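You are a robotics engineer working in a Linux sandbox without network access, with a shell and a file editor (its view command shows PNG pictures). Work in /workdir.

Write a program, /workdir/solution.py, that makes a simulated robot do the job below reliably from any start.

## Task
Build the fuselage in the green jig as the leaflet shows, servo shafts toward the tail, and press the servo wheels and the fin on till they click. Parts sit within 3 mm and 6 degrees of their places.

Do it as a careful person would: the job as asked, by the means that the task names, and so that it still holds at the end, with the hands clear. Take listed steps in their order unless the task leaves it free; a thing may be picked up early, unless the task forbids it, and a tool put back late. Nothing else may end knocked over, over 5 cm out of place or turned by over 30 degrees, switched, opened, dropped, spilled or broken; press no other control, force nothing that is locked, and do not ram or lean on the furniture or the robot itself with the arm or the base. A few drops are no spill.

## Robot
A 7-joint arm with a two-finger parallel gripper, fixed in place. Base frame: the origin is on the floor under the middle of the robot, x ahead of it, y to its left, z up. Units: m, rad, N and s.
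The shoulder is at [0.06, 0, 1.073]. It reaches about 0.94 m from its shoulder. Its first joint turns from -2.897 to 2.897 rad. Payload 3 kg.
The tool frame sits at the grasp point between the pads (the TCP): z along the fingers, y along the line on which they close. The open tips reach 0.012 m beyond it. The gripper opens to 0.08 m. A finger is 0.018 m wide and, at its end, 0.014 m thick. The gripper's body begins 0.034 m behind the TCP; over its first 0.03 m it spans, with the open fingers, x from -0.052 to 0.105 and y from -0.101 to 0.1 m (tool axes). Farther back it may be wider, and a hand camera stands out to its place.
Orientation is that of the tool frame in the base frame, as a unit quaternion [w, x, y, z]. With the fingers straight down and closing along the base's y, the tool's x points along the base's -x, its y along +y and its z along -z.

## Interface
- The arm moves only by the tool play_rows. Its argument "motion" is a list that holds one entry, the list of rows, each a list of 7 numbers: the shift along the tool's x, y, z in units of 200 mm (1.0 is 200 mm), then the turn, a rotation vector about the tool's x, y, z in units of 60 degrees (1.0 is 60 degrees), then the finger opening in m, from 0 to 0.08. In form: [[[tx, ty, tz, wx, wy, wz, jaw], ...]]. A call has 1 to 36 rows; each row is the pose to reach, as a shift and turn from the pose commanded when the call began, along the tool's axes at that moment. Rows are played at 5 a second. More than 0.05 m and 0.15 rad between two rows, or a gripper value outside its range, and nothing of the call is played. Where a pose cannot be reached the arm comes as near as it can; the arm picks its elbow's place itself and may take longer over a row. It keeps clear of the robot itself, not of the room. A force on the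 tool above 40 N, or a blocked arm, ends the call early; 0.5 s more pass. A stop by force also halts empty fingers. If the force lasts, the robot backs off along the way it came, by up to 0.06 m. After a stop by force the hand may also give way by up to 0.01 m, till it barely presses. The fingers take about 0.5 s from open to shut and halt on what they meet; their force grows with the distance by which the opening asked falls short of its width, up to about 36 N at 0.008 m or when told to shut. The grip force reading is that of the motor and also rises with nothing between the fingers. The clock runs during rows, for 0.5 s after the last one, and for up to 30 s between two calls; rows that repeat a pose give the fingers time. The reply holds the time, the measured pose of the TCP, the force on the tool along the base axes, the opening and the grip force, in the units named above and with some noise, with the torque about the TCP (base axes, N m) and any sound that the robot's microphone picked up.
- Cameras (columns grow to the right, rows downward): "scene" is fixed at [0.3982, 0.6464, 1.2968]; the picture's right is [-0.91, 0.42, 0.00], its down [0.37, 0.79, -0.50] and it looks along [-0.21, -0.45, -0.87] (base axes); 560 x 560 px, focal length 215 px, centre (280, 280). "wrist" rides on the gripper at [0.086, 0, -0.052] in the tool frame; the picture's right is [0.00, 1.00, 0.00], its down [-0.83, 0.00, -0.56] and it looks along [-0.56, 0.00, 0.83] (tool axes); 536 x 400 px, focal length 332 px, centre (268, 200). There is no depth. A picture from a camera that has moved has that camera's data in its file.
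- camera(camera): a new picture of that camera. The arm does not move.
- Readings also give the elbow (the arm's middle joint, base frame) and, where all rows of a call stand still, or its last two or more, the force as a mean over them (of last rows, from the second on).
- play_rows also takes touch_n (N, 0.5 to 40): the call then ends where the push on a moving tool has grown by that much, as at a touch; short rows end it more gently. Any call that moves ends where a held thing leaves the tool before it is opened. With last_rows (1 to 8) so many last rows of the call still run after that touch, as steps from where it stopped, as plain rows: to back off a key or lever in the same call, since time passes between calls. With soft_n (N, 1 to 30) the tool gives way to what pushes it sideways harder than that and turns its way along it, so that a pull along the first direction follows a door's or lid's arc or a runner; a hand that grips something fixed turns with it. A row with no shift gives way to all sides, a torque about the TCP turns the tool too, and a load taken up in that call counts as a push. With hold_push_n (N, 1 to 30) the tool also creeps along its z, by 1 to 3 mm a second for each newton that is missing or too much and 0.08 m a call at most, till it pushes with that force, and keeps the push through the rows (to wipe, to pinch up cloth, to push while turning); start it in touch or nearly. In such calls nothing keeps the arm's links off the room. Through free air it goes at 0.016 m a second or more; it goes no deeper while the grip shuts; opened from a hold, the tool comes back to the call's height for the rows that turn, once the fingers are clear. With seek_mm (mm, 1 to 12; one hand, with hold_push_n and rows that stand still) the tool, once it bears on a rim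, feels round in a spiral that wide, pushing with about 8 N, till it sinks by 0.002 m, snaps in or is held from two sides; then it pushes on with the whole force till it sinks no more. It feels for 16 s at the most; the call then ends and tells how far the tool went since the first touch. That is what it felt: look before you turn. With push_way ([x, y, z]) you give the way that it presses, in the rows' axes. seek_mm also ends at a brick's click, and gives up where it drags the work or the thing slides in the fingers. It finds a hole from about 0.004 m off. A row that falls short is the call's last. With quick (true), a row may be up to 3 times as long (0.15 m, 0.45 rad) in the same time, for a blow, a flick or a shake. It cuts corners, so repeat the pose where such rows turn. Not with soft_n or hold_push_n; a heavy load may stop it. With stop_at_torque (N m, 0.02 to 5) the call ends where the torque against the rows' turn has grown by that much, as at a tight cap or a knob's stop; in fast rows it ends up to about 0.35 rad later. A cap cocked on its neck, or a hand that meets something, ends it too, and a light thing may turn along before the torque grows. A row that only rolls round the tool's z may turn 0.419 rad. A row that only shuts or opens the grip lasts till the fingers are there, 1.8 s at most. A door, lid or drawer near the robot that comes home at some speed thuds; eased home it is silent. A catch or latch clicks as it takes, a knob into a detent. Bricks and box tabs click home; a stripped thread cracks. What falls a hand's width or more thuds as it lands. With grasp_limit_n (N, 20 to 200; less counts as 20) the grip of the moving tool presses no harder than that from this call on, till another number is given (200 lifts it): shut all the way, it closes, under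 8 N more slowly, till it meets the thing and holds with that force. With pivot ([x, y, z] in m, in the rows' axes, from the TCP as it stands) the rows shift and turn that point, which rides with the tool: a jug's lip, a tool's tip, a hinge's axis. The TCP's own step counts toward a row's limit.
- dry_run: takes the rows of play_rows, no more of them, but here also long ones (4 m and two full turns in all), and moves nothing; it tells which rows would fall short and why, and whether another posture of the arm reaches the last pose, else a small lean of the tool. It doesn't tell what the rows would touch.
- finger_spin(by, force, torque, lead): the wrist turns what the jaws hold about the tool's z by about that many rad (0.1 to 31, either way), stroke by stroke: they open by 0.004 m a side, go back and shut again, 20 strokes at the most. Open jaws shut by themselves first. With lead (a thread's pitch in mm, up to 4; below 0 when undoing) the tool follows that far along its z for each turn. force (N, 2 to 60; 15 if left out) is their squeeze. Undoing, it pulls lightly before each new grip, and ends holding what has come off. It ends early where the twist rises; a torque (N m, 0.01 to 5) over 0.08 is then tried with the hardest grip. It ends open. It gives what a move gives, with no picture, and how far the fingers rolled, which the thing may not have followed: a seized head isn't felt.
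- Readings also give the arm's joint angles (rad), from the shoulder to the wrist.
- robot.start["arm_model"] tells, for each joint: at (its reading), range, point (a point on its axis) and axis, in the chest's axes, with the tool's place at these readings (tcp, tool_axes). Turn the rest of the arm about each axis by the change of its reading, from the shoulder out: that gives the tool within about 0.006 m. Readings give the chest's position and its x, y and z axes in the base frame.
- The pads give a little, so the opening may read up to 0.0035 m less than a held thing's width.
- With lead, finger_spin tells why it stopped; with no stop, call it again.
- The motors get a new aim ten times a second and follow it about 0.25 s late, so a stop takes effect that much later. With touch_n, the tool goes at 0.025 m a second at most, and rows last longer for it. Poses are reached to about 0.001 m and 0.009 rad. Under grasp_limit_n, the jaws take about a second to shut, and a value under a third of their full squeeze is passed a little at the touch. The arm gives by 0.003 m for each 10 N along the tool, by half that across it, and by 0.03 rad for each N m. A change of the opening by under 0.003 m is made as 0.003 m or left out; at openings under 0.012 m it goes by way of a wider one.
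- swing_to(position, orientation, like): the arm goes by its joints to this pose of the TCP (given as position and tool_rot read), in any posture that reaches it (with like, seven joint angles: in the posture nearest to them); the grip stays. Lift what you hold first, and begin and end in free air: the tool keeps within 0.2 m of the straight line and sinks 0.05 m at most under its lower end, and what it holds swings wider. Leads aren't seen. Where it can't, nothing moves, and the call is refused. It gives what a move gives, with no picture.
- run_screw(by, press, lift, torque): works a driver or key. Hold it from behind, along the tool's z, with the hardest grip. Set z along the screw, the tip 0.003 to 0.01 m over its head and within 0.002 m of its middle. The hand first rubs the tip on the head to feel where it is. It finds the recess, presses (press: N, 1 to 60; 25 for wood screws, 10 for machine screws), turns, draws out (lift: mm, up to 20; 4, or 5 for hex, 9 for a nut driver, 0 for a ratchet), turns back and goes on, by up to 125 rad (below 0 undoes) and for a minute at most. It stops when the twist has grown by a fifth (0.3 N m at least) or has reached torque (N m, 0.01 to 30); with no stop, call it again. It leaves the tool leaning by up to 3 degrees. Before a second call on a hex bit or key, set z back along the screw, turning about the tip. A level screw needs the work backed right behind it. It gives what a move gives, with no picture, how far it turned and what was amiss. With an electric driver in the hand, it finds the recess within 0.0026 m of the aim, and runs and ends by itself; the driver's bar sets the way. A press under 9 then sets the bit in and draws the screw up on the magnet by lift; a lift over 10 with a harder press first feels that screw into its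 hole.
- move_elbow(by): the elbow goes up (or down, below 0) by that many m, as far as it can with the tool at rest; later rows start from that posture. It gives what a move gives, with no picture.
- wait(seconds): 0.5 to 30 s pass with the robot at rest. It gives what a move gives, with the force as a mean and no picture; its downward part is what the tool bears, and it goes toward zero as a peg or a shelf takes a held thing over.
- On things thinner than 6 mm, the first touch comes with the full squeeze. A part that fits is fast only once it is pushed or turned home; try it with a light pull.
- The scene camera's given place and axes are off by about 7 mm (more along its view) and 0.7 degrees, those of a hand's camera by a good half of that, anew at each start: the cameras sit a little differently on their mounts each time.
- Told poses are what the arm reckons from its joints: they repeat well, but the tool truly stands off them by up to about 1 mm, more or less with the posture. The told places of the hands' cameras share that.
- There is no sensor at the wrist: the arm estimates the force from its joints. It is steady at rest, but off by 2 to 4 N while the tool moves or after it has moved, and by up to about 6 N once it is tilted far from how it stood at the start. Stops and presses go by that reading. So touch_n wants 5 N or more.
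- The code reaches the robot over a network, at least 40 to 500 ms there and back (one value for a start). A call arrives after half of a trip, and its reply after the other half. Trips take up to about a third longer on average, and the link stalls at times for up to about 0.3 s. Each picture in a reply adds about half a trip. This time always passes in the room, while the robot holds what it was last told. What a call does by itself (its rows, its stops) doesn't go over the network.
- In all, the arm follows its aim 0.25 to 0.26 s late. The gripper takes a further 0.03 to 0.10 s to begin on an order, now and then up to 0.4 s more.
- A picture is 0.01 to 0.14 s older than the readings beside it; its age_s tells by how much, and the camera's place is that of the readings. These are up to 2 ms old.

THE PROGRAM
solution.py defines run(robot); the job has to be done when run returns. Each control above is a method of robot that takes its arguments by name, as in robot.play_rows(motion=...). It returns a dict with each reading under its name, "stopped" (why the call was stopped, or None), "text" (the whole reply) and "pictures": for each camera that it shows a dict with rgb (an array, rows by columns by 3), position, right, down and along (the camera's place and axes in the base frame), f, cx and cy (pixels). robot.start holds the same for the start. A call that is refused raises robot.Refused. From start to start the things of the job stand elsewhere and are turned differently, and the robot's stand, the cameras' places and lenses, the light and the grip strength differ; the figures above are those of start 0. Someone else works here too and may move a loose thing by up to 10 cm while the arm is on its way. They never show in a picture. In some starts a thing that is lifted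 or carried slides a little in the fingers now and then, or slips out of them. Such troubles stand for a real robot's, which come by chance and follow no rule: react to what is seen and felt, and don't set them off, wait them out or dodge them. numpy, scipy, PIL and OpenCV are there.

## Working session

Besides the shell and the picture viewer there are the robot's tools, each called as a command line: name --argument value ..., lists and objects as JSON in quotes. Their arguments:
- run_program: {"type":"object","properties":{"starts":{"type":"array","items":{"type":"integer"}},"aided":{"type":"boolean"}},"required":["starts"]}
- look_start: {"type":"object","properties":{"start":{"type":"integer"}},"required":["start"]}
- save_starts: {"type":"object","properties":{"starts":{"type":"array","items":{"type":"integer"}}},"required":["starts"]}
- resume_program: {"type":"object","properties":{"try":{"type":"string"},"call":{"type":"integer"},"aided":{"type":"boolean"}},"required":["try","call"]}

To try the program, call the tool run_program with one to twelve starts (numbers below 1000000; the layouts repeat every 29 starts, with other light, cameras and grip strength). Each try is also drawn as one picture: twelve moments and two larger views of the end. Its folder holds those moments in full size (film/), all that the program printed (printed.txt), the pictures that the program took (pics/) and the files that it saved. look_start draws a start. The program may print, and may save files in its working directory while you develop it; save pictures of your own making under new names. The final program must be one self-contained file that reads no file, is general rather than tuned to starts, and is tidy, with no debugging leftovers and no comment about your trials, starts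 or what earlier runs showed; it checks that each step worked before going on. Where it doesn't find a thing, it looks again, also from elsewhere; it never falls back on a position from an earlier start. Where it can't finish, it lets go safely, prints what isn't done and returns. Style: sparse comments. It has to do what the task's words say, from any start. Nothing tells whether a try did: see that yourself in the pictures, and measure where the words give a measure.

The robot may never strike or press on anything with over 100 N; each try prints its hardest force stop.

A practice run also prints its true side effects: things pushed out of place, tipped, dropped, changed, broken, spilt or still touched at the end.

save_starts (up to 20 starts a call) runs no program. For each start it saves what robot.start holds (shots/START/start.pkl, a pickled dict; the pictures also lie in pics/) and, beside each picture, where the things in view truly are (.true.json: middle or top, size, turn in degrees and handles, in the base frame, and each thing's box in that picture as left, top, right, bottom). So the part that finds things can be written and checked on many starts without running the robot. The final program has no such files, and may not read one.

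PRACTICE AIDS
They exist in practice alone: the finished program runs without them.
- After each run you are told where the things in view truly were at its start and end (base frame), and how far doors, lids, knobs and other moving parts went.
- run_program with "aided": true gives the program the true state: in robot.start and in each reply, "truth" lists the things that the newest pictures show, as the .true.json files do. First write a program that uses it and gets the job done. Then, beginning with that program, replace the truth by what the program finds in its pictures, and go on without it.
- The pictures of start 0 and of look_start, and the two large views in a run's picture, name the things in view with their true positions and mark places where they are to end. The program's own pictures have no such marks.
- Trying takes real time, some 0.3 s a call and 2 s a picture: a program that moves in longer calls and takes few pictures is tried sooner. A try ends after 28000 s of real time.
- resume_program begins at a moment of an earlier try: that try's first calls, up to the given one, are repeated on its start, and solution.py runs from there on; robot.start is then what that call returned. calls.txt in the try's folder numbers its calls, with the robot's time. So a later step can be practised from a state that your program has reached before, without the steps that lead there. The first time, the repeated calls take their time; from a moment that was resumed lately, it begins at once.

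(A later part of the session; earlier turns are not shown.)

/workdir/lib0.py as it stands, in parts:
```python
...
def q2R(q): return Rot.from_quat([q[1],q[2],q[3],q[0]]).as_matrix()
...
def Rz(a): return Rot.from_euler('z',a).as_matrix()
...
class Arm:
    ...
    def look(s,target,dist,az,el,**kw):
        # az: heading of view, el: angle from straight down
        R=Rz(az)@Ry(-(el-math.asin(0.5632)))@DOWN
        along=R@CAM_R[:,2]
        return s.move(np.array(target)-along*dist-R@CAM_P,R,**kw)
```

View /workdir/tmp/a.png

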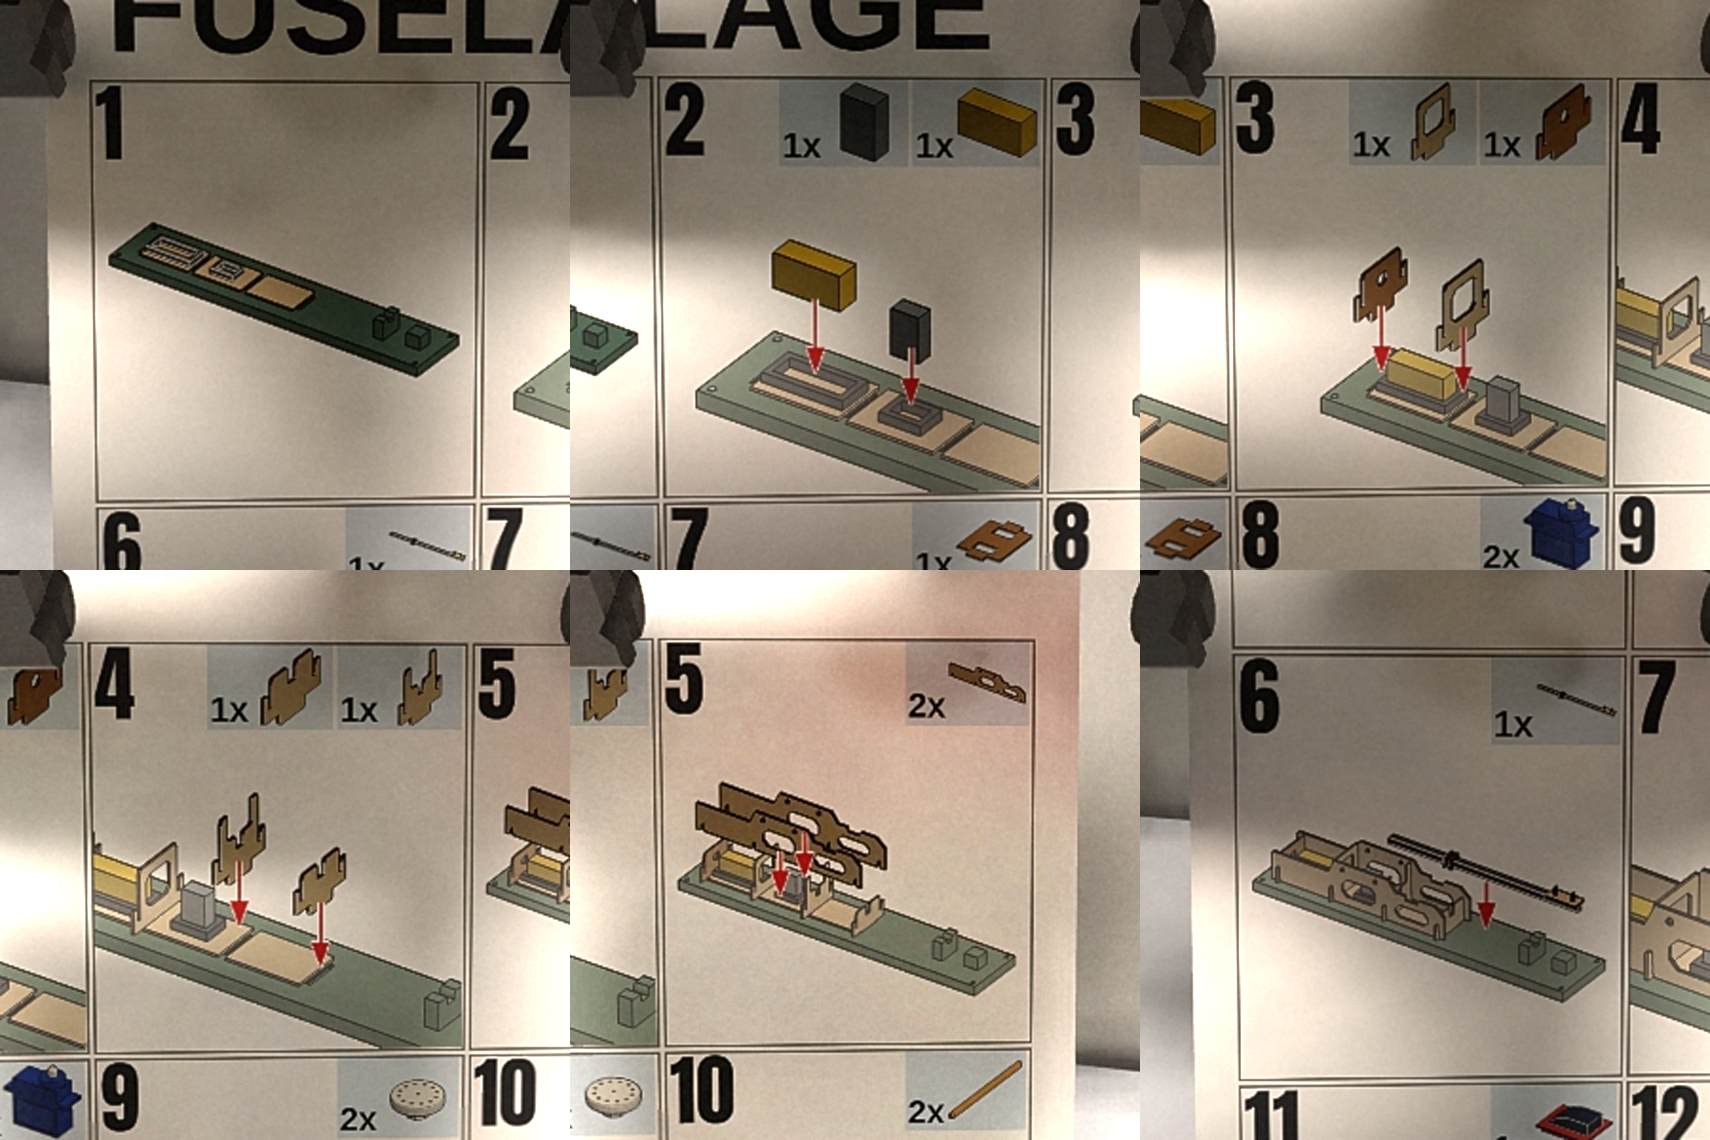

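View /workdir/tmp/b.png

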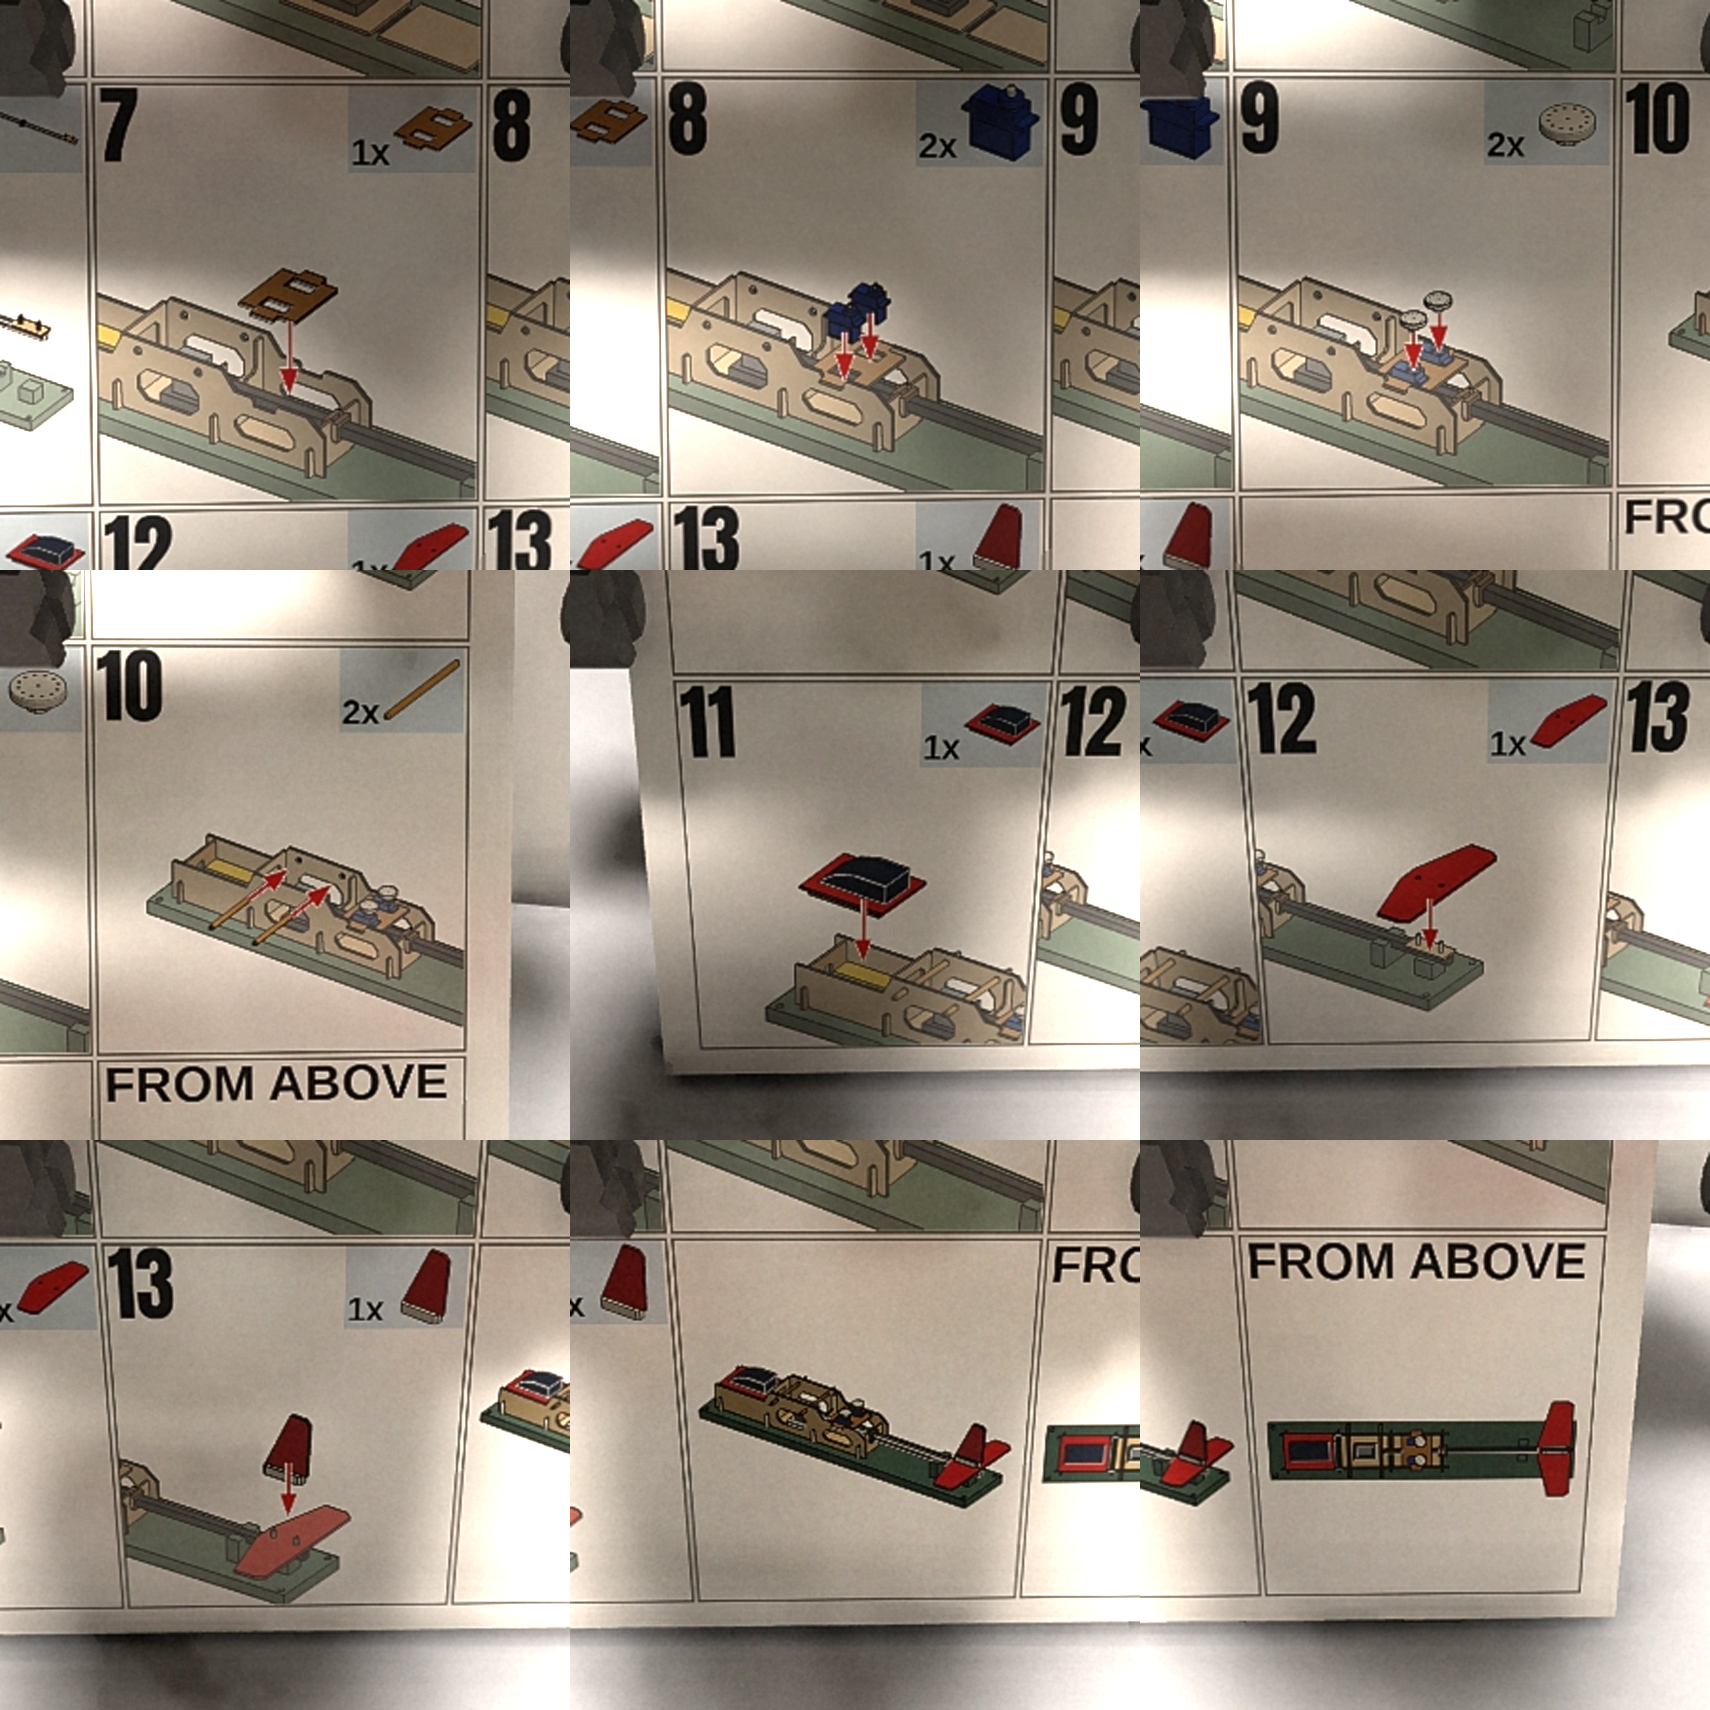

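```bash
cd /workdir; cat > tmp/m2.py <<'E'
import cv2,numpy as np,json,pickle,collections
D=collections.defaultdict(list)
for i in range(29):
    t=json.load(open(f'shots/{i}/pics/000_scene.true.json'))['things']
    tw=json.load(open(f'shots/{i}/pics/000_wrist.true.json'))['things']
    for x in tw:
        if x['name'] not in [y['name'] for y in t]: t.append(x)
    F=[x for x in t if x['name'] in('forked former','firewall','low former','window former')]
    c=np.mean([x['centre'][:2] for x in F],0)
    y0=F[0]['yaw']-90
    yaw=np.radians(y0)
    R=np.array([[np.cos(yaw),np.sin(yaw)],[-np.sin(yaw),np.cos(yaw)]])
    for x in t:
        p=R@(np.array(x['centre'][:2])-c)
        D[x['name']].append('%d:(%d,%d,%d y%d t%d)'%(i,round(p[0]*1000),round(p[1]*1000),round(x['centre'][2]*1000-740),(x['yaw']-y0+180)%360-180,x['tilt']))
for k,v in D.items():
    s=collections.Counter(x.split(':')[1] for x in v)
    if 'former' in k or 'dowel' in k or 'firew' in k: print(k,dict(s))
    else: print(k,' '.join(v))
    print()
E
python3 tmp/m2.py
```

```text
forked former {'(-168,0,41 y90 t0)': 28, '(-168,-1,41 y90 t0)': 1}

firewall {'(-56,0,32 y90 t0)': 27, '(-56,1,32 y90 t0)': 2}

low former {'(56,0,28 y90 t0)': 23, '(56,-1,28 y90 t0)': 3, '(56,1,28 y90 t0)': 3}

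window former {'(169,0,41 y90 t0)': 1, '(168,1,41 y90 t0)': 6, '(168,0,41 y90 t0)': 22}

nose hatch 0:(391,145,14 y143 t0) 1:(318,190,14 y-33 t0) 2:(315,28,14 y174 t0) 3:(279,53,14 y-14 t0) 4:(436,146,14 y-14 t0) 5:(282,74,14 y106 t0) 6:(453,133,14 y-136 t0) 7:(279,22,14 y0 t0) 8:(304,19,14 y-14 t0) 9:(412,118,14 y-123 t0) 10:(270,54,14 y-84 t0) 11:(329,200,14 y49 t0) 12:(295,119,14 y26 t0) 13:(317,74,14 y31 t0) 14:(329,15,14 y-16 t0) 15:(315,92,14 y-86 t0) 16:(294,7,14 y168 t0) 17:(468,115,14 y20 t0) 18:(310,6,14 y-35 t0) 19:(306,201,14 y164 t0) 20:(336,75,14 y-110 t0) 21:(387,209,14 y-121 t0) 22:(433,136,14 y123 t0) 23:(371,174,14 y161 t0) 24:(316,94,14 y-101 t0) 25:(339,209,14 y42 t0) 26:(293,38,14 y84 t0) 27:(319,-5,14 y-85 t0) 28:(452,137,14 y28 t0)

wing dowel {'(257,-226,19 y90 t9)': 16, '(258,-185,19 y90 t9)': 4, '(257,-185,19 y90 t9)': 16, '(257,-225,19 y90 t9)': 13, '(257,-186,19 y90 t9)': 9}

fuselage side 0:(-36,-303,39 y0 t0) 0:(-36,-258,39 y0 t0) 1:(-36,-303,39 y0 t0) 1:(-36,-258,39 y0 t0) 2:(-34,-303,39 y0 t0) 2:(-29,-236,37 y3 t0) 3:(-36,-304,39 y0 t0) 3:(-31,-251,39 y5 t0) 4:(-38,-288,37 y0 t0) 4:(-36,-258,39 y0 t0) 5:(5,-321,36 y3 t1) 5:(-68,-264,37 y12 t0) 6:(-36,-304,39 y0 t0) 6:(-36,-258,39 y0 t0) 7:(-36,-303,39 y0 t0) 7:(-36,-258,39 y0 t0) 8:(-36,-303,39 y0 t0) 8:(-36,-258,39 y0 t0) 9:(-9,-331,33 y4 t0) 9:(-68,-281,37 y4 t0) 10:(-36,-336,33 y0 t0) 10:(-36,-258,39 y0 t0) 11:(-36,-304,39 y0 t0) 11:(-36,-258,39 y0 t0) 12:(-35,-324,36 y-4 t1) 12:(-36,-258,39 y0 t0) 13:(-36,-303,39 y0 t0) 13:(-35,-265,39 y-5 t0) 14:(9,-329,33 y4 t0) 14:(-30,-231,37 y5 t0) 15:(-130,-283,37 y-2 t2) 15:(1,-234,37 y1 t0) 16:(-37,-322,36 y2 t1) 16:(-36,-258,39 y0 t0) 17:(-34,-318,37 y0 t0) 17:(-29,-275,37 y0 t0) 18:(-36,-303,39 y0 t0) 18:(-36,-258,39 y0 t0) 19:(-39,-339,33 y1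 t0) 19:(-70,-278,37 y-4 t0) 20:(-30,-295,39 y5 t0) 20:(-36,-258,39 y0 t0) 21:(-7,-333,33 y3 t0) 21:(4,-227,37 y1 t0) 22:(-36,-303,39 y0 t0) 22:(-36,-258,39 y0 t0) 23:(2,-322,35 y-2 t1) 23:(-36,-258,39 y0 t0) 24:(-36,-304,39 y0 t0) 24:(2,-282,37 y-1 t0) 25:(-36,-304,39 y0 t0) 25:(-36,-258,39 y0 t0) 26:(-36,-304,39 y0 t0) 26:(-36,-258,39 y0 t0) 27:(-36,-303,39 y0 t0) 27:(-36,-258,39 y0 t0) 28:(-67,-328,35 y5 t1) 28:(-36,-258,39 y0 t0)

tail boom 0:(-120,-148,30 y-7 t1) 1:(-115,-142,31 y157 t0) 2:(50,59,14 y6 t1) 3:(19,-141,31 y9 t0) 4:(-38,-203,32 y0 t0) 5:(-38,-203,32 y0 t0) 6:(-38,-203,32 y0 t0) 7:(-117,-146,30 y-15 t4) 8:(-38,-203,32 y0 t0) 9:(-113,53,14 y-9 t1) 10:(-133,-136,31 y-24 t7) 11:(-91,-148,30 y172 t1) 12:(-38,-203,32 y0 t0) 13:(-131,-136,31 y165 t0) 14:(-4,-133,33 y178 t1) 15:(-164,-172,14 y-179 t1) 16:(-155,-138,29 y145 t23) 17:(-75,-187,24 y161 t9) 18:(-38,-203,32 y0 t0) 19:(-38,-203,32 y0 t0) 20:(13,-80,33 y-7 t1) 21:(96,-66,30 y1 t1) 22:(63,-99,33 y-18 t2) 23:(-38,-203,32 y0 t0) 24:(-203,-127,26 y150 t5) 25:(56,-135,33 y-2 t2) 26:(-139,-203,31 y2 t7) 27:(-38,-203,32 y0 t0) 28:(-38,-202,32 y0 t0)

tailplane 0:(258,-290,14 y90 t0) 1:(257,-290,14 y90 t0) 2:(257,-290,14 y90 t0) 3:(277,-307,14 y86 t0) 4:(257,-290,14 y90 t0) 5:(275,-296,14 y90 t0) 6:(247,-314,14 y90 t0) 7:(278,-311,14 y88 t0) 8:(272,-298,14 y88 t0) 9:(257,-290,14 y90 t0) 10:(238,-300,14 y93 t0) 11:(240,-303,14 y86 t0) 12:(237,-310,14 y87 t0) 13:(240,-295,14 y91 t0) 14:(272,-306,14 y94 t0) 15:(270,-292,14 y86 t0) 16:(276,-315,14 y90 t0) 17:(257,-290,14 y90 t0) 18:(270,-296,14 y90 t0) 19:(268,-287,14 y93 t0) 20:(257,-290,14 y90 t0) 21:(270,-289,14 y90 t0) 22:(273,-294,14 y92 t0) 23:(273,-300,14 y92 t0) 24:(277,-290,14 y93 t0) 25:(241,-305,14 y89 t0) 26:(278,-301,14 y95 t0) 27:(274,-292,14 y96 t0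) 28:(257,-289,14 y90 t0)

micro servo 0:(346,15,16 y-113 t0) 0:(501,-321,16 y-9 t0) 1:(375,-279,19 y-17 t17) 1:(337,-198,16 y-82 t0) 2:(145,-220,16 y110 t0) 2:(363,-37,16 y-178 t0) 3:(530,-335,16 y102 t0) 3:(385,-126,20 y47 t0) 4:(428,-30,20 y-165 t0) 4:(479,-58,20 y-65 t0) 5:(408,160,16 y-99 t0) 5:(169,-165,16 y4 t0) 6:(228,-41,16 y-91 t0) 6:(482,-73,20 y-174 t0) 7:(337,-208,16 y-84 t0) 7:(419,-337,16 y-58 t0) 8:(390,-68,20 y-148 t0) 8:(532,-271,6 y108 t90) 9:(447,-317,16 y-82 t0) 9:(489,-329,16 y124 t0) 10:(455,-310,6 y19 t90) 10:(369,-318,16 y108 t0) 11:(454,-318,16 y-43 t0) 12:(372,-317,16 y64 t0) 12:(506,-69,20 y-87 t0) 13:(392,-308,16 y120 t0) 13:(342,-224,16 y-99 t0) 14:(389,-62,20 y122 t0) 14:(402,-323,16 y103 t0) 15:(340,-224,16 y84 t0) 15:(527,-161,16 y-115 t0) 16:(366,-54,6 y90 t90) 16:(415,-333,16 y9 t0) 17:(358,-240,6 y67 t90) 17:(473,-143,20 y109 t0) 18:(533,-200,6 y128 t90) 18:(525,-75,16 y-114 t0) 19:(509,-60,20 y32 t0) 20:(388,-24,20 y178 t0) 20:(442,-69,20 y113 t0) 21:(148,-184,16 y-8 t0) 21:(509,19,20 y-108 t0) 22:(454,-264,20 y-100 t0) 22:(347,-228,16 y-62 t0) 23:(177,-172,16 y128 t0) 23:(335,-198,16 y100 t0) 24:(506,-91,20 y155 t0) 24:(423,-143,20 y-157 t0) 25:(514,-337,16 y-101 t0) 25:(471,-306,16 y-166 t0) 26:(528,-80,16 y60 t0) 26:(458,-126,20 y34 t0) 27:(111,-340,16 y-175 t0) 27:(528,-275,16 y-41 t0) 28:(371,-310,16 y78 t0) 28:(489,-26,20 y12 t0)

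small battery 0:(392,-317,11 y178 t90) 1:(394,-125,20 y72 t0) 2:(454,-129,20 y-7 t0) 3:(474,-330,16 y176 t0) 4:(399,-159,20 y173 t0) 5:(326,198,16 y-173 t0) 6:(409,-333,16 y-17 t0) 7:(498,-156,20 y-114 t0) 8:(374,147,16 y76 t0) 9:(372,-170,19 y-160 t6) 10:(457,-145,20 y-1 t0) 11:(363,-141,16 y-97 t0) 12:(451,-159,20 y-3 t0) 13:(168,39,16 y161 t0) 14:(454,-151,20 y-171 t0) 15:(486,-67,20 y-102 t0) 16:(143,-237,16 y90 t0) 17:(366,-177,19 y178 t5) 18:(95,83,16 y-165 t0) 19:(367,-152,16 y85 t56) 20:(419,-140,20 y6 t0) 21:(331,9,16 y173 t0) 22:(485,-320,16 y12 t0) 23:(490,-147,20 y149 t0) 24:(362,-207,18 y137 t5) 25:(407,-140,20 y178 t0) 26:(359,-200,16 y-108 t0) 27:(519,-47,19 y-56 t8) 28:(315,-1,16 y-49 t0)

receiver 0:(253,-18,21 y-17 t0) 1:(495,-113,25 y-84 t0) 2:(333,165,21 y-45 t0) 3:(319,-39,21 y86 t0) 4:(348,31,21 y21 t0) 5:(419,-33,25 y-120 t0) 6:(523,-266,23 y-36 t11) 7:(387,190,21 y5 t0) 8:(467,-155,25 y87 t0) 9:(449,-119,25 y155 t0) 10:(410,111,21 y166 t0) 11:(346,-231,8 y125 t90) 12:(256,37,21 y-165 t0) 13:(528,-203,21 y-18 t0) 14:(362,-217,21 y-79 t0) 15:(281,-1,21 y69 t0) 16:(520,28,24 y-33 t14) 17:(389,-312,8 y-175 t90) 18:(345,-201,21 y137 t0) 19:(356,34,8 y-128 t90) 20:(442,-326,21 y62 t0) 21:(367,-125,21 y87 t0) 22:(367,-108,20 y4 t62) 23:(463,203,21 y56 t0) 24:(469,-312,13 y-29 t90) 25:(526,-99,21 y-77 t0) 26:(389,14,25 y-170 t0) 27:(447,-121,25 y54 t0) 28:(539,57,8 y102 t90)

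servo plate 0:(413,-80,13 y103 t13) 1:(293,-289,17 y-78 t0) 2:(321,-293,17 y22 t0) 3:(477,-93,13 y-19 t13) 4:(255,-298,17 y-21 t0) 5:(429,-126,13 y77 t16) 6:(399,-138,5 y5 t0) 7:(325,-101,17 y174 t1) 8:(392,-145,5 y133 t0) 9:(324,-306,17 y-126 t14) 10:(470,-62,15 y-29 t15) 11:(469,-64,15 y-35 t15) 12:(441,-68,15 y95 t0) 13:(389,-76,5 y94 t0) 14:(499,81,4 y147 t3) 15:(459,170,1 y-152 t0) 16:(482,-82,12 y-147 t13) 17:(394,-94,9 y-119 t12) 18:(419,131,1 y-160 t0) 19:(289,-288,17 y168 t0) 20:(336,-319,12 y60 t16) 21:(452,-101,15 y99 t0) 22:(496,-74,10 y106 t12) 23:(404,-69,11 y103 t13) 24:(432,122,1 y-40 t0) 25:(397,-275,12 y103 t16) 26:(365,167,1 y-28 t0) 27:(404,186,1 y-133 t0) 28:(417,-69,13 y9 t15)

servo wheel 11:(421,-168,8 y-13 t0) 19:(428,-164,8 y5 t0)
```

```bash
cd /workdir
cat > solution.py <<'E'
import sys,os
sys.path.insert(0,'/workdir')
from lib0 import *
def run(robot):
    a=Arm(robot)
    O=np.array([0.61,0.179,0.74]); R=Rz(-math.pi/2)
    log=[]
    def shot(x,y,z,d,az,el):
        t=O+R@np.array([x,y,z])
        o=a.look(t,d,math.radians(az),math.radians(el))
        if np.linalg.norm(np.array(o['position'])-a.p)>0.004:
            print('short',x,y,z,d,az,el,o['position'],a.p); a.p=np.array(o['position']); a.R=q2R(o['tool_rot'])
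        robot.wait(seconds=0.5)
        c=robot.camera(camera='wrist')
        log.append((o,c))
    for x in (-0.15,0.1,0.4):
        shot(x,-0.15,0,0.38,0,15)
    for x in (0.35,0.27,0.15,0.05,-0.05,-0.13):
        shot(x,-0.1,0.015,0.19,0,0)
    for x in (-0.13,-0.03,0.07,0.2,0.32):
        shot(x,-0.1,0.015,0.19,0,38)
    for x in (0.32,0.05,-0.05,-0.13):
        shot(x,-0.1,0.015,0.2,80,35)
    for x in (-0.13,-0.03,0.07,0.32):
        shot(x,-0.1,0.015,0.2,-80,35)
    for x in (0.168,0.056,-0.056,-0.168):
        shot(x,0,0.04,0.19,0,55)
    for x in (-0.14,-0.04,0.07):
        shot(x,-0.258,0.04,0.19,0,50)
    for x in (0.257,):
        shot(x,-0.205,0.02,0.16,0,34)
        shot(x,-0.205,0.02,0.16,0,0)
        shot(x,-0.3,0.02,0.19,0,0)
        shot(x,-0.3,0.02,0.19,0,34)
    for y in (-0.25,-0.17,-0.07,0.04):
        shot(0.45,y,0.01,0.17 if y<0 else 0.22,0,0)
        shot(0.45,y,0.01,0.17 if y<0 else 0.22,0,45)
    shot(0.371,0.174,0.01,0.17,0,20)
    shot(0.371,0.174,0.01,0.17,0,50)
    shot(0.463,0.203,0.02,0.17,0,50)
    shot(0.463,0.203,0.02,0.17,0,20)
    shot(0.371,0.174,0.01,0.17,-70,45)
    for y in (0.04,-0.07,-0.17):
        shot(0.45,y,0.02,0.2 if y>0 else 0.16,-90,55)
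    shot(0.177,-0.172,0.02,0.15,-50,45)
    shot(0.177,-0.172,0.02,0.15,0,0)
    shot(0.177,-0.172,0.02,0.15,38,45)
    shot(0.09,-0.203,0.03,0.16,0,45)
    shot(0.09,-0.203,0.03,0.16,0,0)
    shot(-0.08,-0.203,0.03,0.17,0,0)
    shot(-0.08,-0.203,0.03,0.19,0,34)
    pickle.dump(log,open('log.pkl','wb'))
E
```

```text
(no output)
```

run_program --starts '[23]' --aided true

```text
start 23: the program ran to its end; ended at 221 s after 168 calls; force stops 0; side effects: none; picture: runs/006_start23/film.png
truly, at the start (base frame, m): forked former middle [0.61, 0.347, 0.781], turned 0.0 degrees; firewall middle [0.61, 0.235, 0.772], turned 0.0 degrees; low former middle [0.61, 0.123, 0.768], turned 0.0 degrees; window former middle [0.61, 0.011, 0.781], turned 0.0 degrees; nose hatch middle [0.784, -0.192, 0.754], turned 71.0 degrees; wing dowel middle [0.385, -0.078, 0.759], turned 0.0 degrees; wing dowel middle [0.425, -0.078, 0.759], turned 0.0 degrees; fuselage side middle [0.288, 0.177, 0.775], turned -92.0 degrees; fuselage side middle [0.352, 0.215, 0.779], turned -90.0 degrees; tail boom middle [0.407, 0.217, 0.772], turned -90.0 degrees; tailplane middle [0.31, -0.094, 0.754], turned 2.0 degrees; micro servo middle [0.438, 0.002, 0.756], turned 38.0 degrees; micro servo middle [0.412, -0.156, 0.756], turned 10.0 degrees; small battery middle [0.463, -0.311, 0.76], turned 59.0 degrees; receiver middle [0.813, -0.284, 0.761], turned -34.0 degrees; servo plate middle [0.541, -0.225, 0.751], turned 13.0 degrees
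truly, at the end (base frame, m): forked former middle [0.61, 0.347, 0.781], turned 0.0 degrees; firewall middle [0.61, 0.235, 0.772], turned 0.0 degrees; low former middle [0.61, 0.123, 0.768], turned 0.0 degrees; window former middle [0.61, 0.011, 0.781], turned 0.0 degrees; nose hatch middle [0.784, -0.192, 0.754], turned 71.0 degrees; wing dowel middle [0.385, -0.078, 0.759], turned 0.0 degrees; wing dowel middle [0.425, -0.078, 0.759], turned 0.0 degrees; fuselage side middle [0.288, 0.177, 0.775], turned -92.0 degrees; fuselage side middle [0.352, 0.215, 0.779], turned -90.0 degrees; tail boom middle [0.407, 0.217, 0.772], turned -90.0 degrees; tailplane middle [0.31, -0.094, 0.754], turned 2.0 degrees; micro servo middle [0.438, 0.002, 0.756], turned 38.0 degrees; micro servo middle [0.412, -0.156, 0.756], turned 10.0 degrees; small battery middle [0.463, -0.311, 0.76], turned 59.0 degrees; receiver middle [0.813, -0.284, 0.761], turned -34.0 degrees; servo plate middle [0.541, -0.225, 0.751], turned 13.0 degrees
short 0.07 -0.258 0.04 0.19 0 50 [0.3026, 0.1948, 0.8752] [0.30332589 0.109      0.87537577]
short 0.257 -0.205 0.02 0.16 0 34 [0.3026, 0.1951, 0.8753] [ 0.40127636 -0.078       0.84022697]
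short 0.257 -0.3 0.02 0.19 0 34 [0.3031, -0.0785, 0.8643] [ 0.28950057 -0.078       0.86509748]
short 0.371 0.174 0.01 0.17 0 20 [0.7903, -0.1946, 0.8385] [ 0.79637538 -0.192       0.83814144]
short 0.463 0.203 0.02 0.17 0 20 [0.806, -0.2846, 0.8463] [ 0.82537538 -0.284       0.84814144]
```

```bash
cd /workdir; cat > mont.py <<'E'
import sys,cv2,glob,numpy as np
def norm(i,q=97):
    return np.clip(255*(i.astype(np.float32)/np.percentile(i,q)*0.9)**0.8,0,255).astype(np.uint8)
def mont(ims,cols,out,labels=None):
    h=max(i.shape[0] for i in ims); w=max(i.shape[1] for i in ims)
    rows=(len(ims)+cols-1)//cols
    M=np.zeros((rows*h,cols*w,3),np.uint8)
    for k,i in enumerate(ims):
        y,x=k//cols*h,k%cols*w
        M[y:y+i.shape[0],x:x+i.shape[1]]=i
        if labels is not None: cv2.putText(M,str(labels[k]),(x+3,y+16),0,0.55,(0,255,255),1,cv2.LINE_AA)
    cv2.imwrite(out,M)
if __name__=='__main__':
    d=sys.argv[1]; f=sorted(glob.glob(d+'/pics/*wrist.png'),key=lambda s:int(s.split('/')[-1].split('_')[0]))[1:]
    idx=eval(sys.argv[2]); cols=int(sys.argv[3]); sc=float(sys.argv[4]) if len(sys.argv)>4 else 1
    ims=[cv2.resize(norm(cv2.imread(f[i])),None,fx=sc,fy=sc,interpolation=cv2.INTER_CUBIC if sc>1 else cv2.INTER_AREA) for i in idx]
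    mont(ims,cols,sys.argv[5] if len(sys.argv)>5 else 'tmp/a.png',list(idx))
E
python3 mont.py runs/006_start23 "range(0,12)" 3; python3 mont.py runs/006_start23 "range(12,24)" 3 1 tmp/b.png
```

```text
(no output)
```

View /workdir/tmp/a.png

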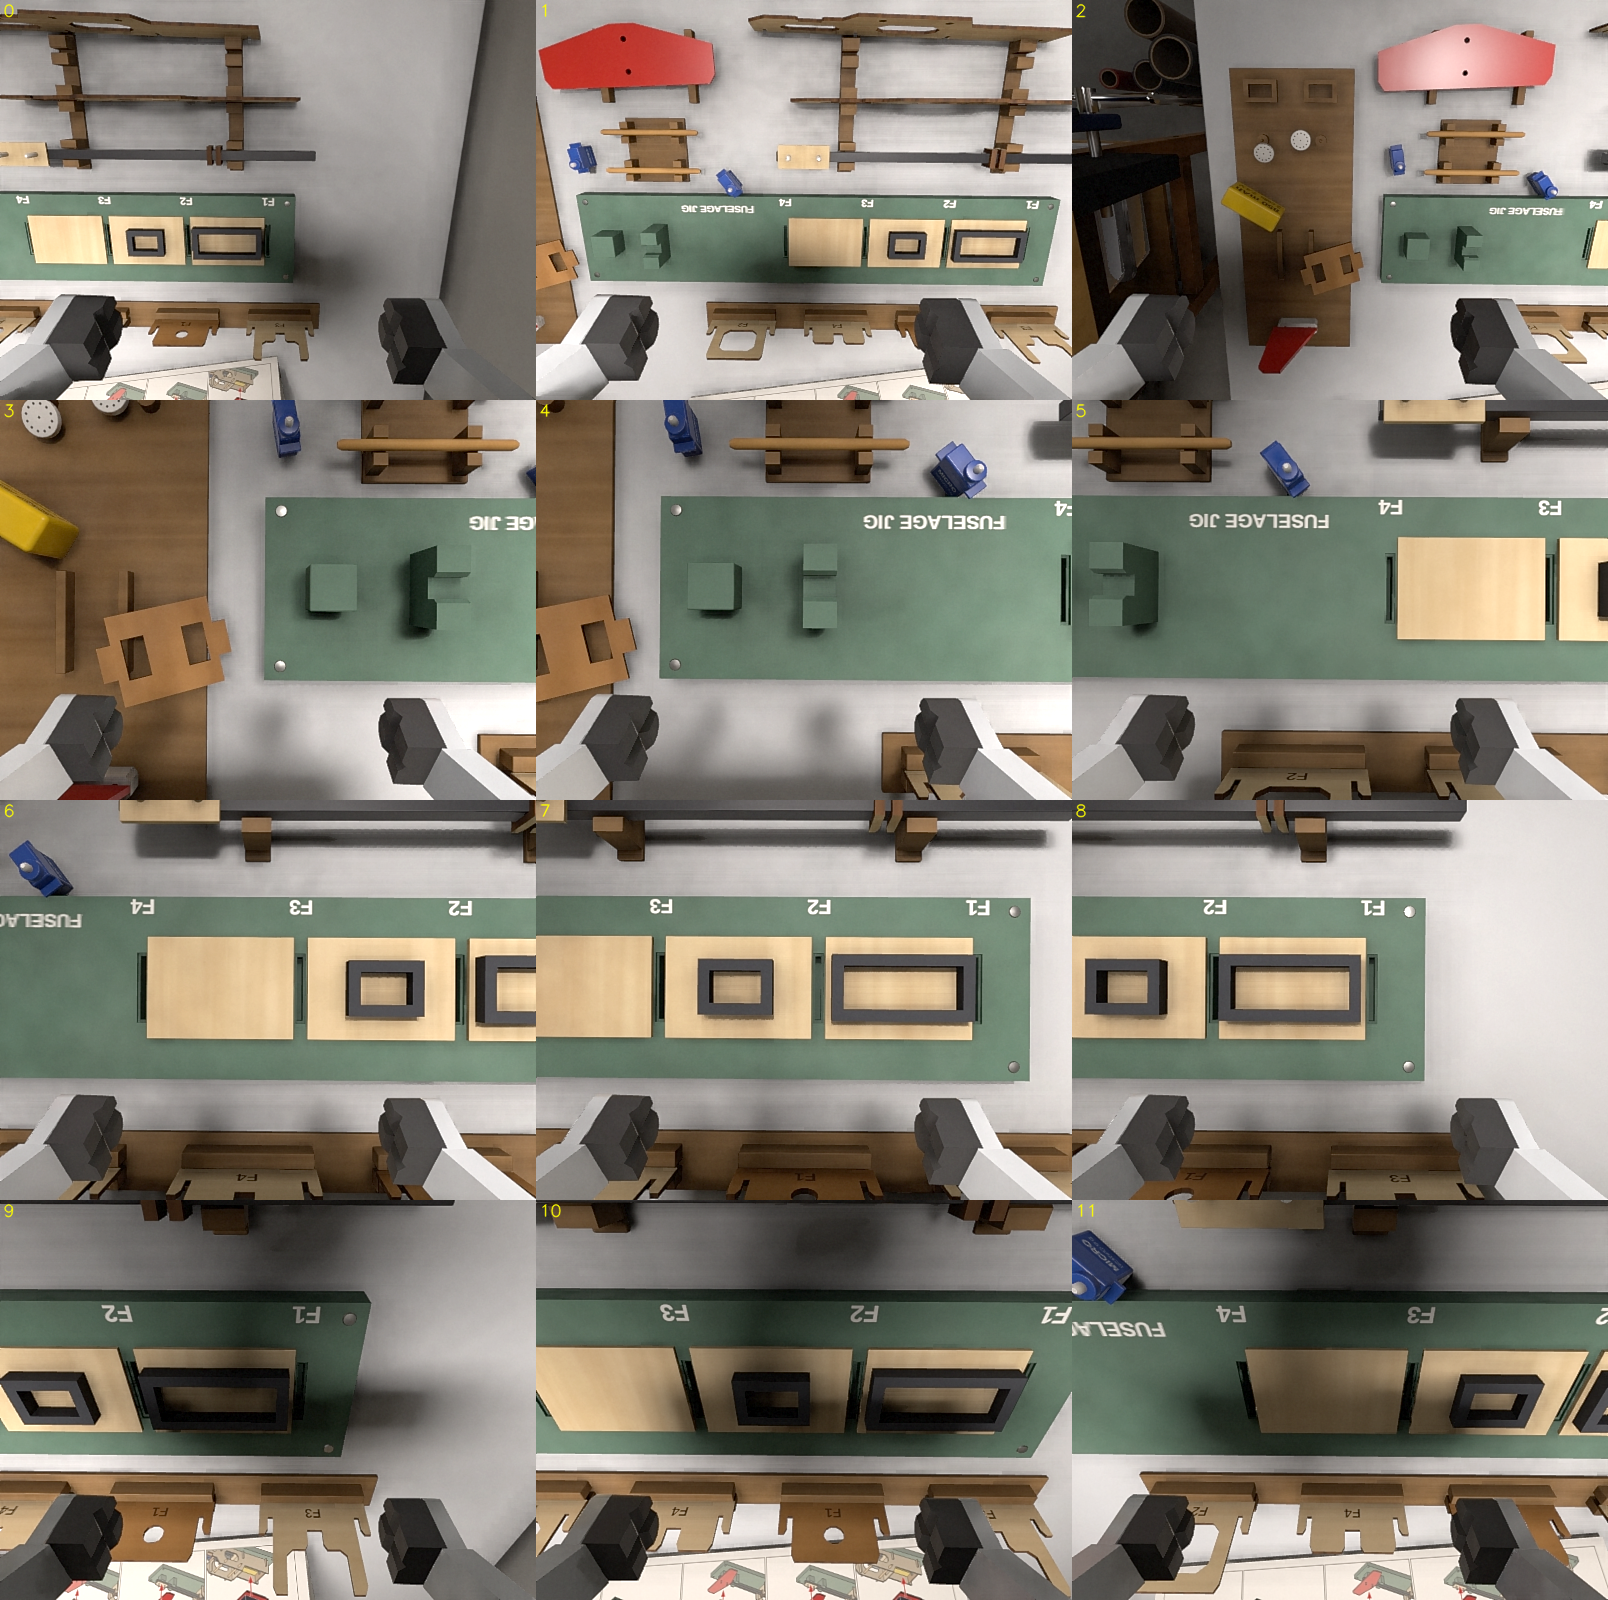

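View /workdir/tmp/b.png

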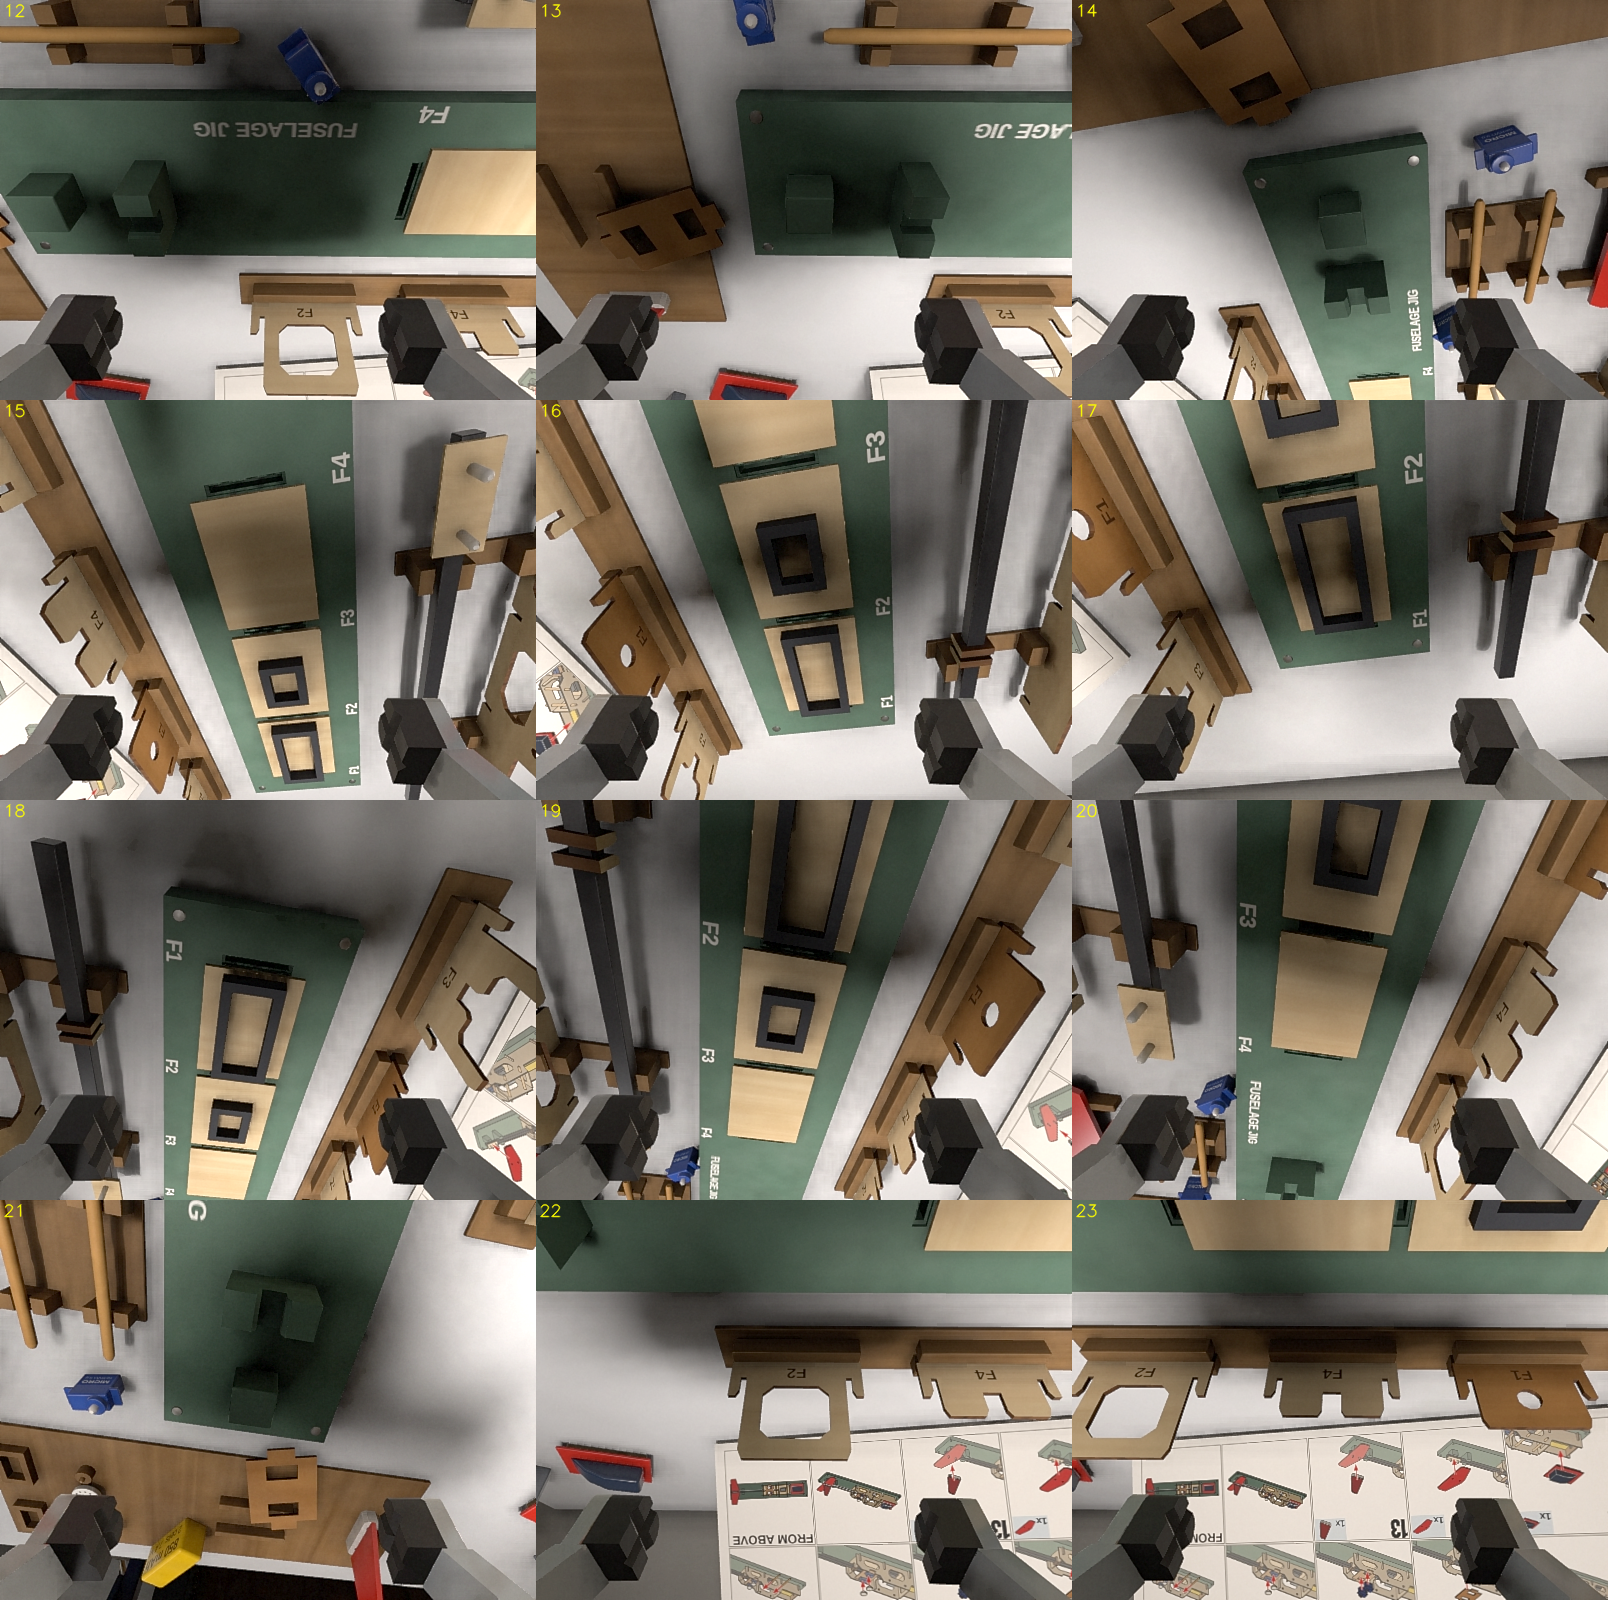

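```bash
cd /workdir; python3 mont.py runs/006_start23 "[24,26,27,28,30,31,32,33,34,35,36,37]" 3; python3 mont.py runs/006_start23 "[39,40,41,42,43,45,46,47,48,49,51,52]" 3 1 tmp/b.png; python3 -c "
import pickle
L=pickle.load(open('runs/006_start23/log.pkl','rb'))
seen=set()
for o,c in L:
    for t in c['truth']:
        k=(t['name'],tuple(t['centre']))
        if k not in seen: seen.add(k); print(t)
"
```

```text
{'name': 'forked former', 'centre': [0.61, 0.347, 0.781], 'size': [0.003, 0.078, 0.075], 'yaw': 0.0, 'tilt': 0, 'foot_top_z': [0.744, 0.819]}
{'name': 'firewall', 'centre': [0.61, 0.235, 0.772], 'size': [0.003, 0.078, 0.055], 'yaw': 0.0, 'tilt': 0, 'foot_top_z': [0.744, 0.799]}
{'name': 'low former', 'centre': [0.61, 0.123, 0.768], 'size': [0.003, 0.078, 0.049], 'yaw': 0.0, 'tilt': 0, 'foot_top_z': [0.744, 0.793]}
{'name': 'window former', 'centre': [0.61, 0.011, 0.781], 'size': [0.003, 0.078, 0.075], 'yaw': 0.0, 'tilt': 0, 'foot_top_z': [0.744, 0.819]}
{'name': 'nose hatch', 'centre': [0.784, -0.192, 0.754], 'size': [0.085, 0.065, 0.028], 'yaw': 71.0, 'tilt': 0, 'foot_top_z': [0.74, 0.768]}
{'name': 'wing dowel', 'centre': [0.385, -0.078, 0.759], 'size': [0.006, 0.1, 0.006], 'yaw': 0.0, 'tilt': 9, 'foot_top_z': [0.756, 0.762]}
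{'name': 'wing dowel', 'centre': [0.425, -0.078, 0.759], 'size': [0.006, 0.1, 0.006], 'yaw': 0.0, 'tilt': 9, 'foot_top_z': [0.756, 0.762]}
{'name': 'fuselage side', 'centre': [0.288, 0.177, 0.775], 'size': [0.292, 0.003, 0.066], 'yaw': -92.0, 'tilt': 1, 'foot_top_z': [0.74, 0.811]}
{'name': 'fuselage side', 'centre': [0.352, 0.215, 0.779], 'size': [0.292, 0.003, 0.066], 'yaw': -90.0, 'tilt': 0, 'foot_top_z': [0.746, 0.812]}
{'name': 'tail boom', 'centre': [0.407, 0.217, 0.772], 'size': [0.326, 0.024, 0.03], 'yaw': -90.0, 'tilt': 0, 'foot_top_z': [0.757, 0.787]}
{'name': 'tailplane', 'centre': [0.31, -0.094, 0.754], 'size': [0.058, 0.172, 0.004], 'yaw': 2.0, 'tilt': 0, 'foot_top_z': [0.752, 0.756]}
{'name': 'micro servo', 'centre': [0.438, 0.002, 0.756], 'size': [0.032, 0.012, 0.032], 'yaw': 38.0, 'tilt': 0, 'foot_top_z': [0.74, 0.772]}
{'name': 'micro servo', 'centre': [0.412, -0.156, 0.756], 'size': [0.032, 0.012, 0.032], 'yaw': 10.0, 'tilt': 0, 'foot_top_z': [0.74, 0.772]}
{'name': 'small battery', 'centre': [0.463, -0.311, 0.76], 'size': [0.062, 0.022, 0.032], 'yaw': 59.0, 'tilt': 0, 'foot_top_z': [0.744, 0.776]}
{'name': 'receiver', 'centre': [0.813, -0.284, 0.761], 'size': [0.026, 0.016, 0.042], 'yaw': -34.0, 'tilt': 0, 'foot_top_z': [0.74, 0.782]}
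{'name': 'servo plate', 'centre': [0.541, -0.225, 0.751], 'size': [0.052, 0.073, 0.003], 'yaw': 13.0, 'tilt': 13, 'foot_top_z': [0.74, 0.761]}
```

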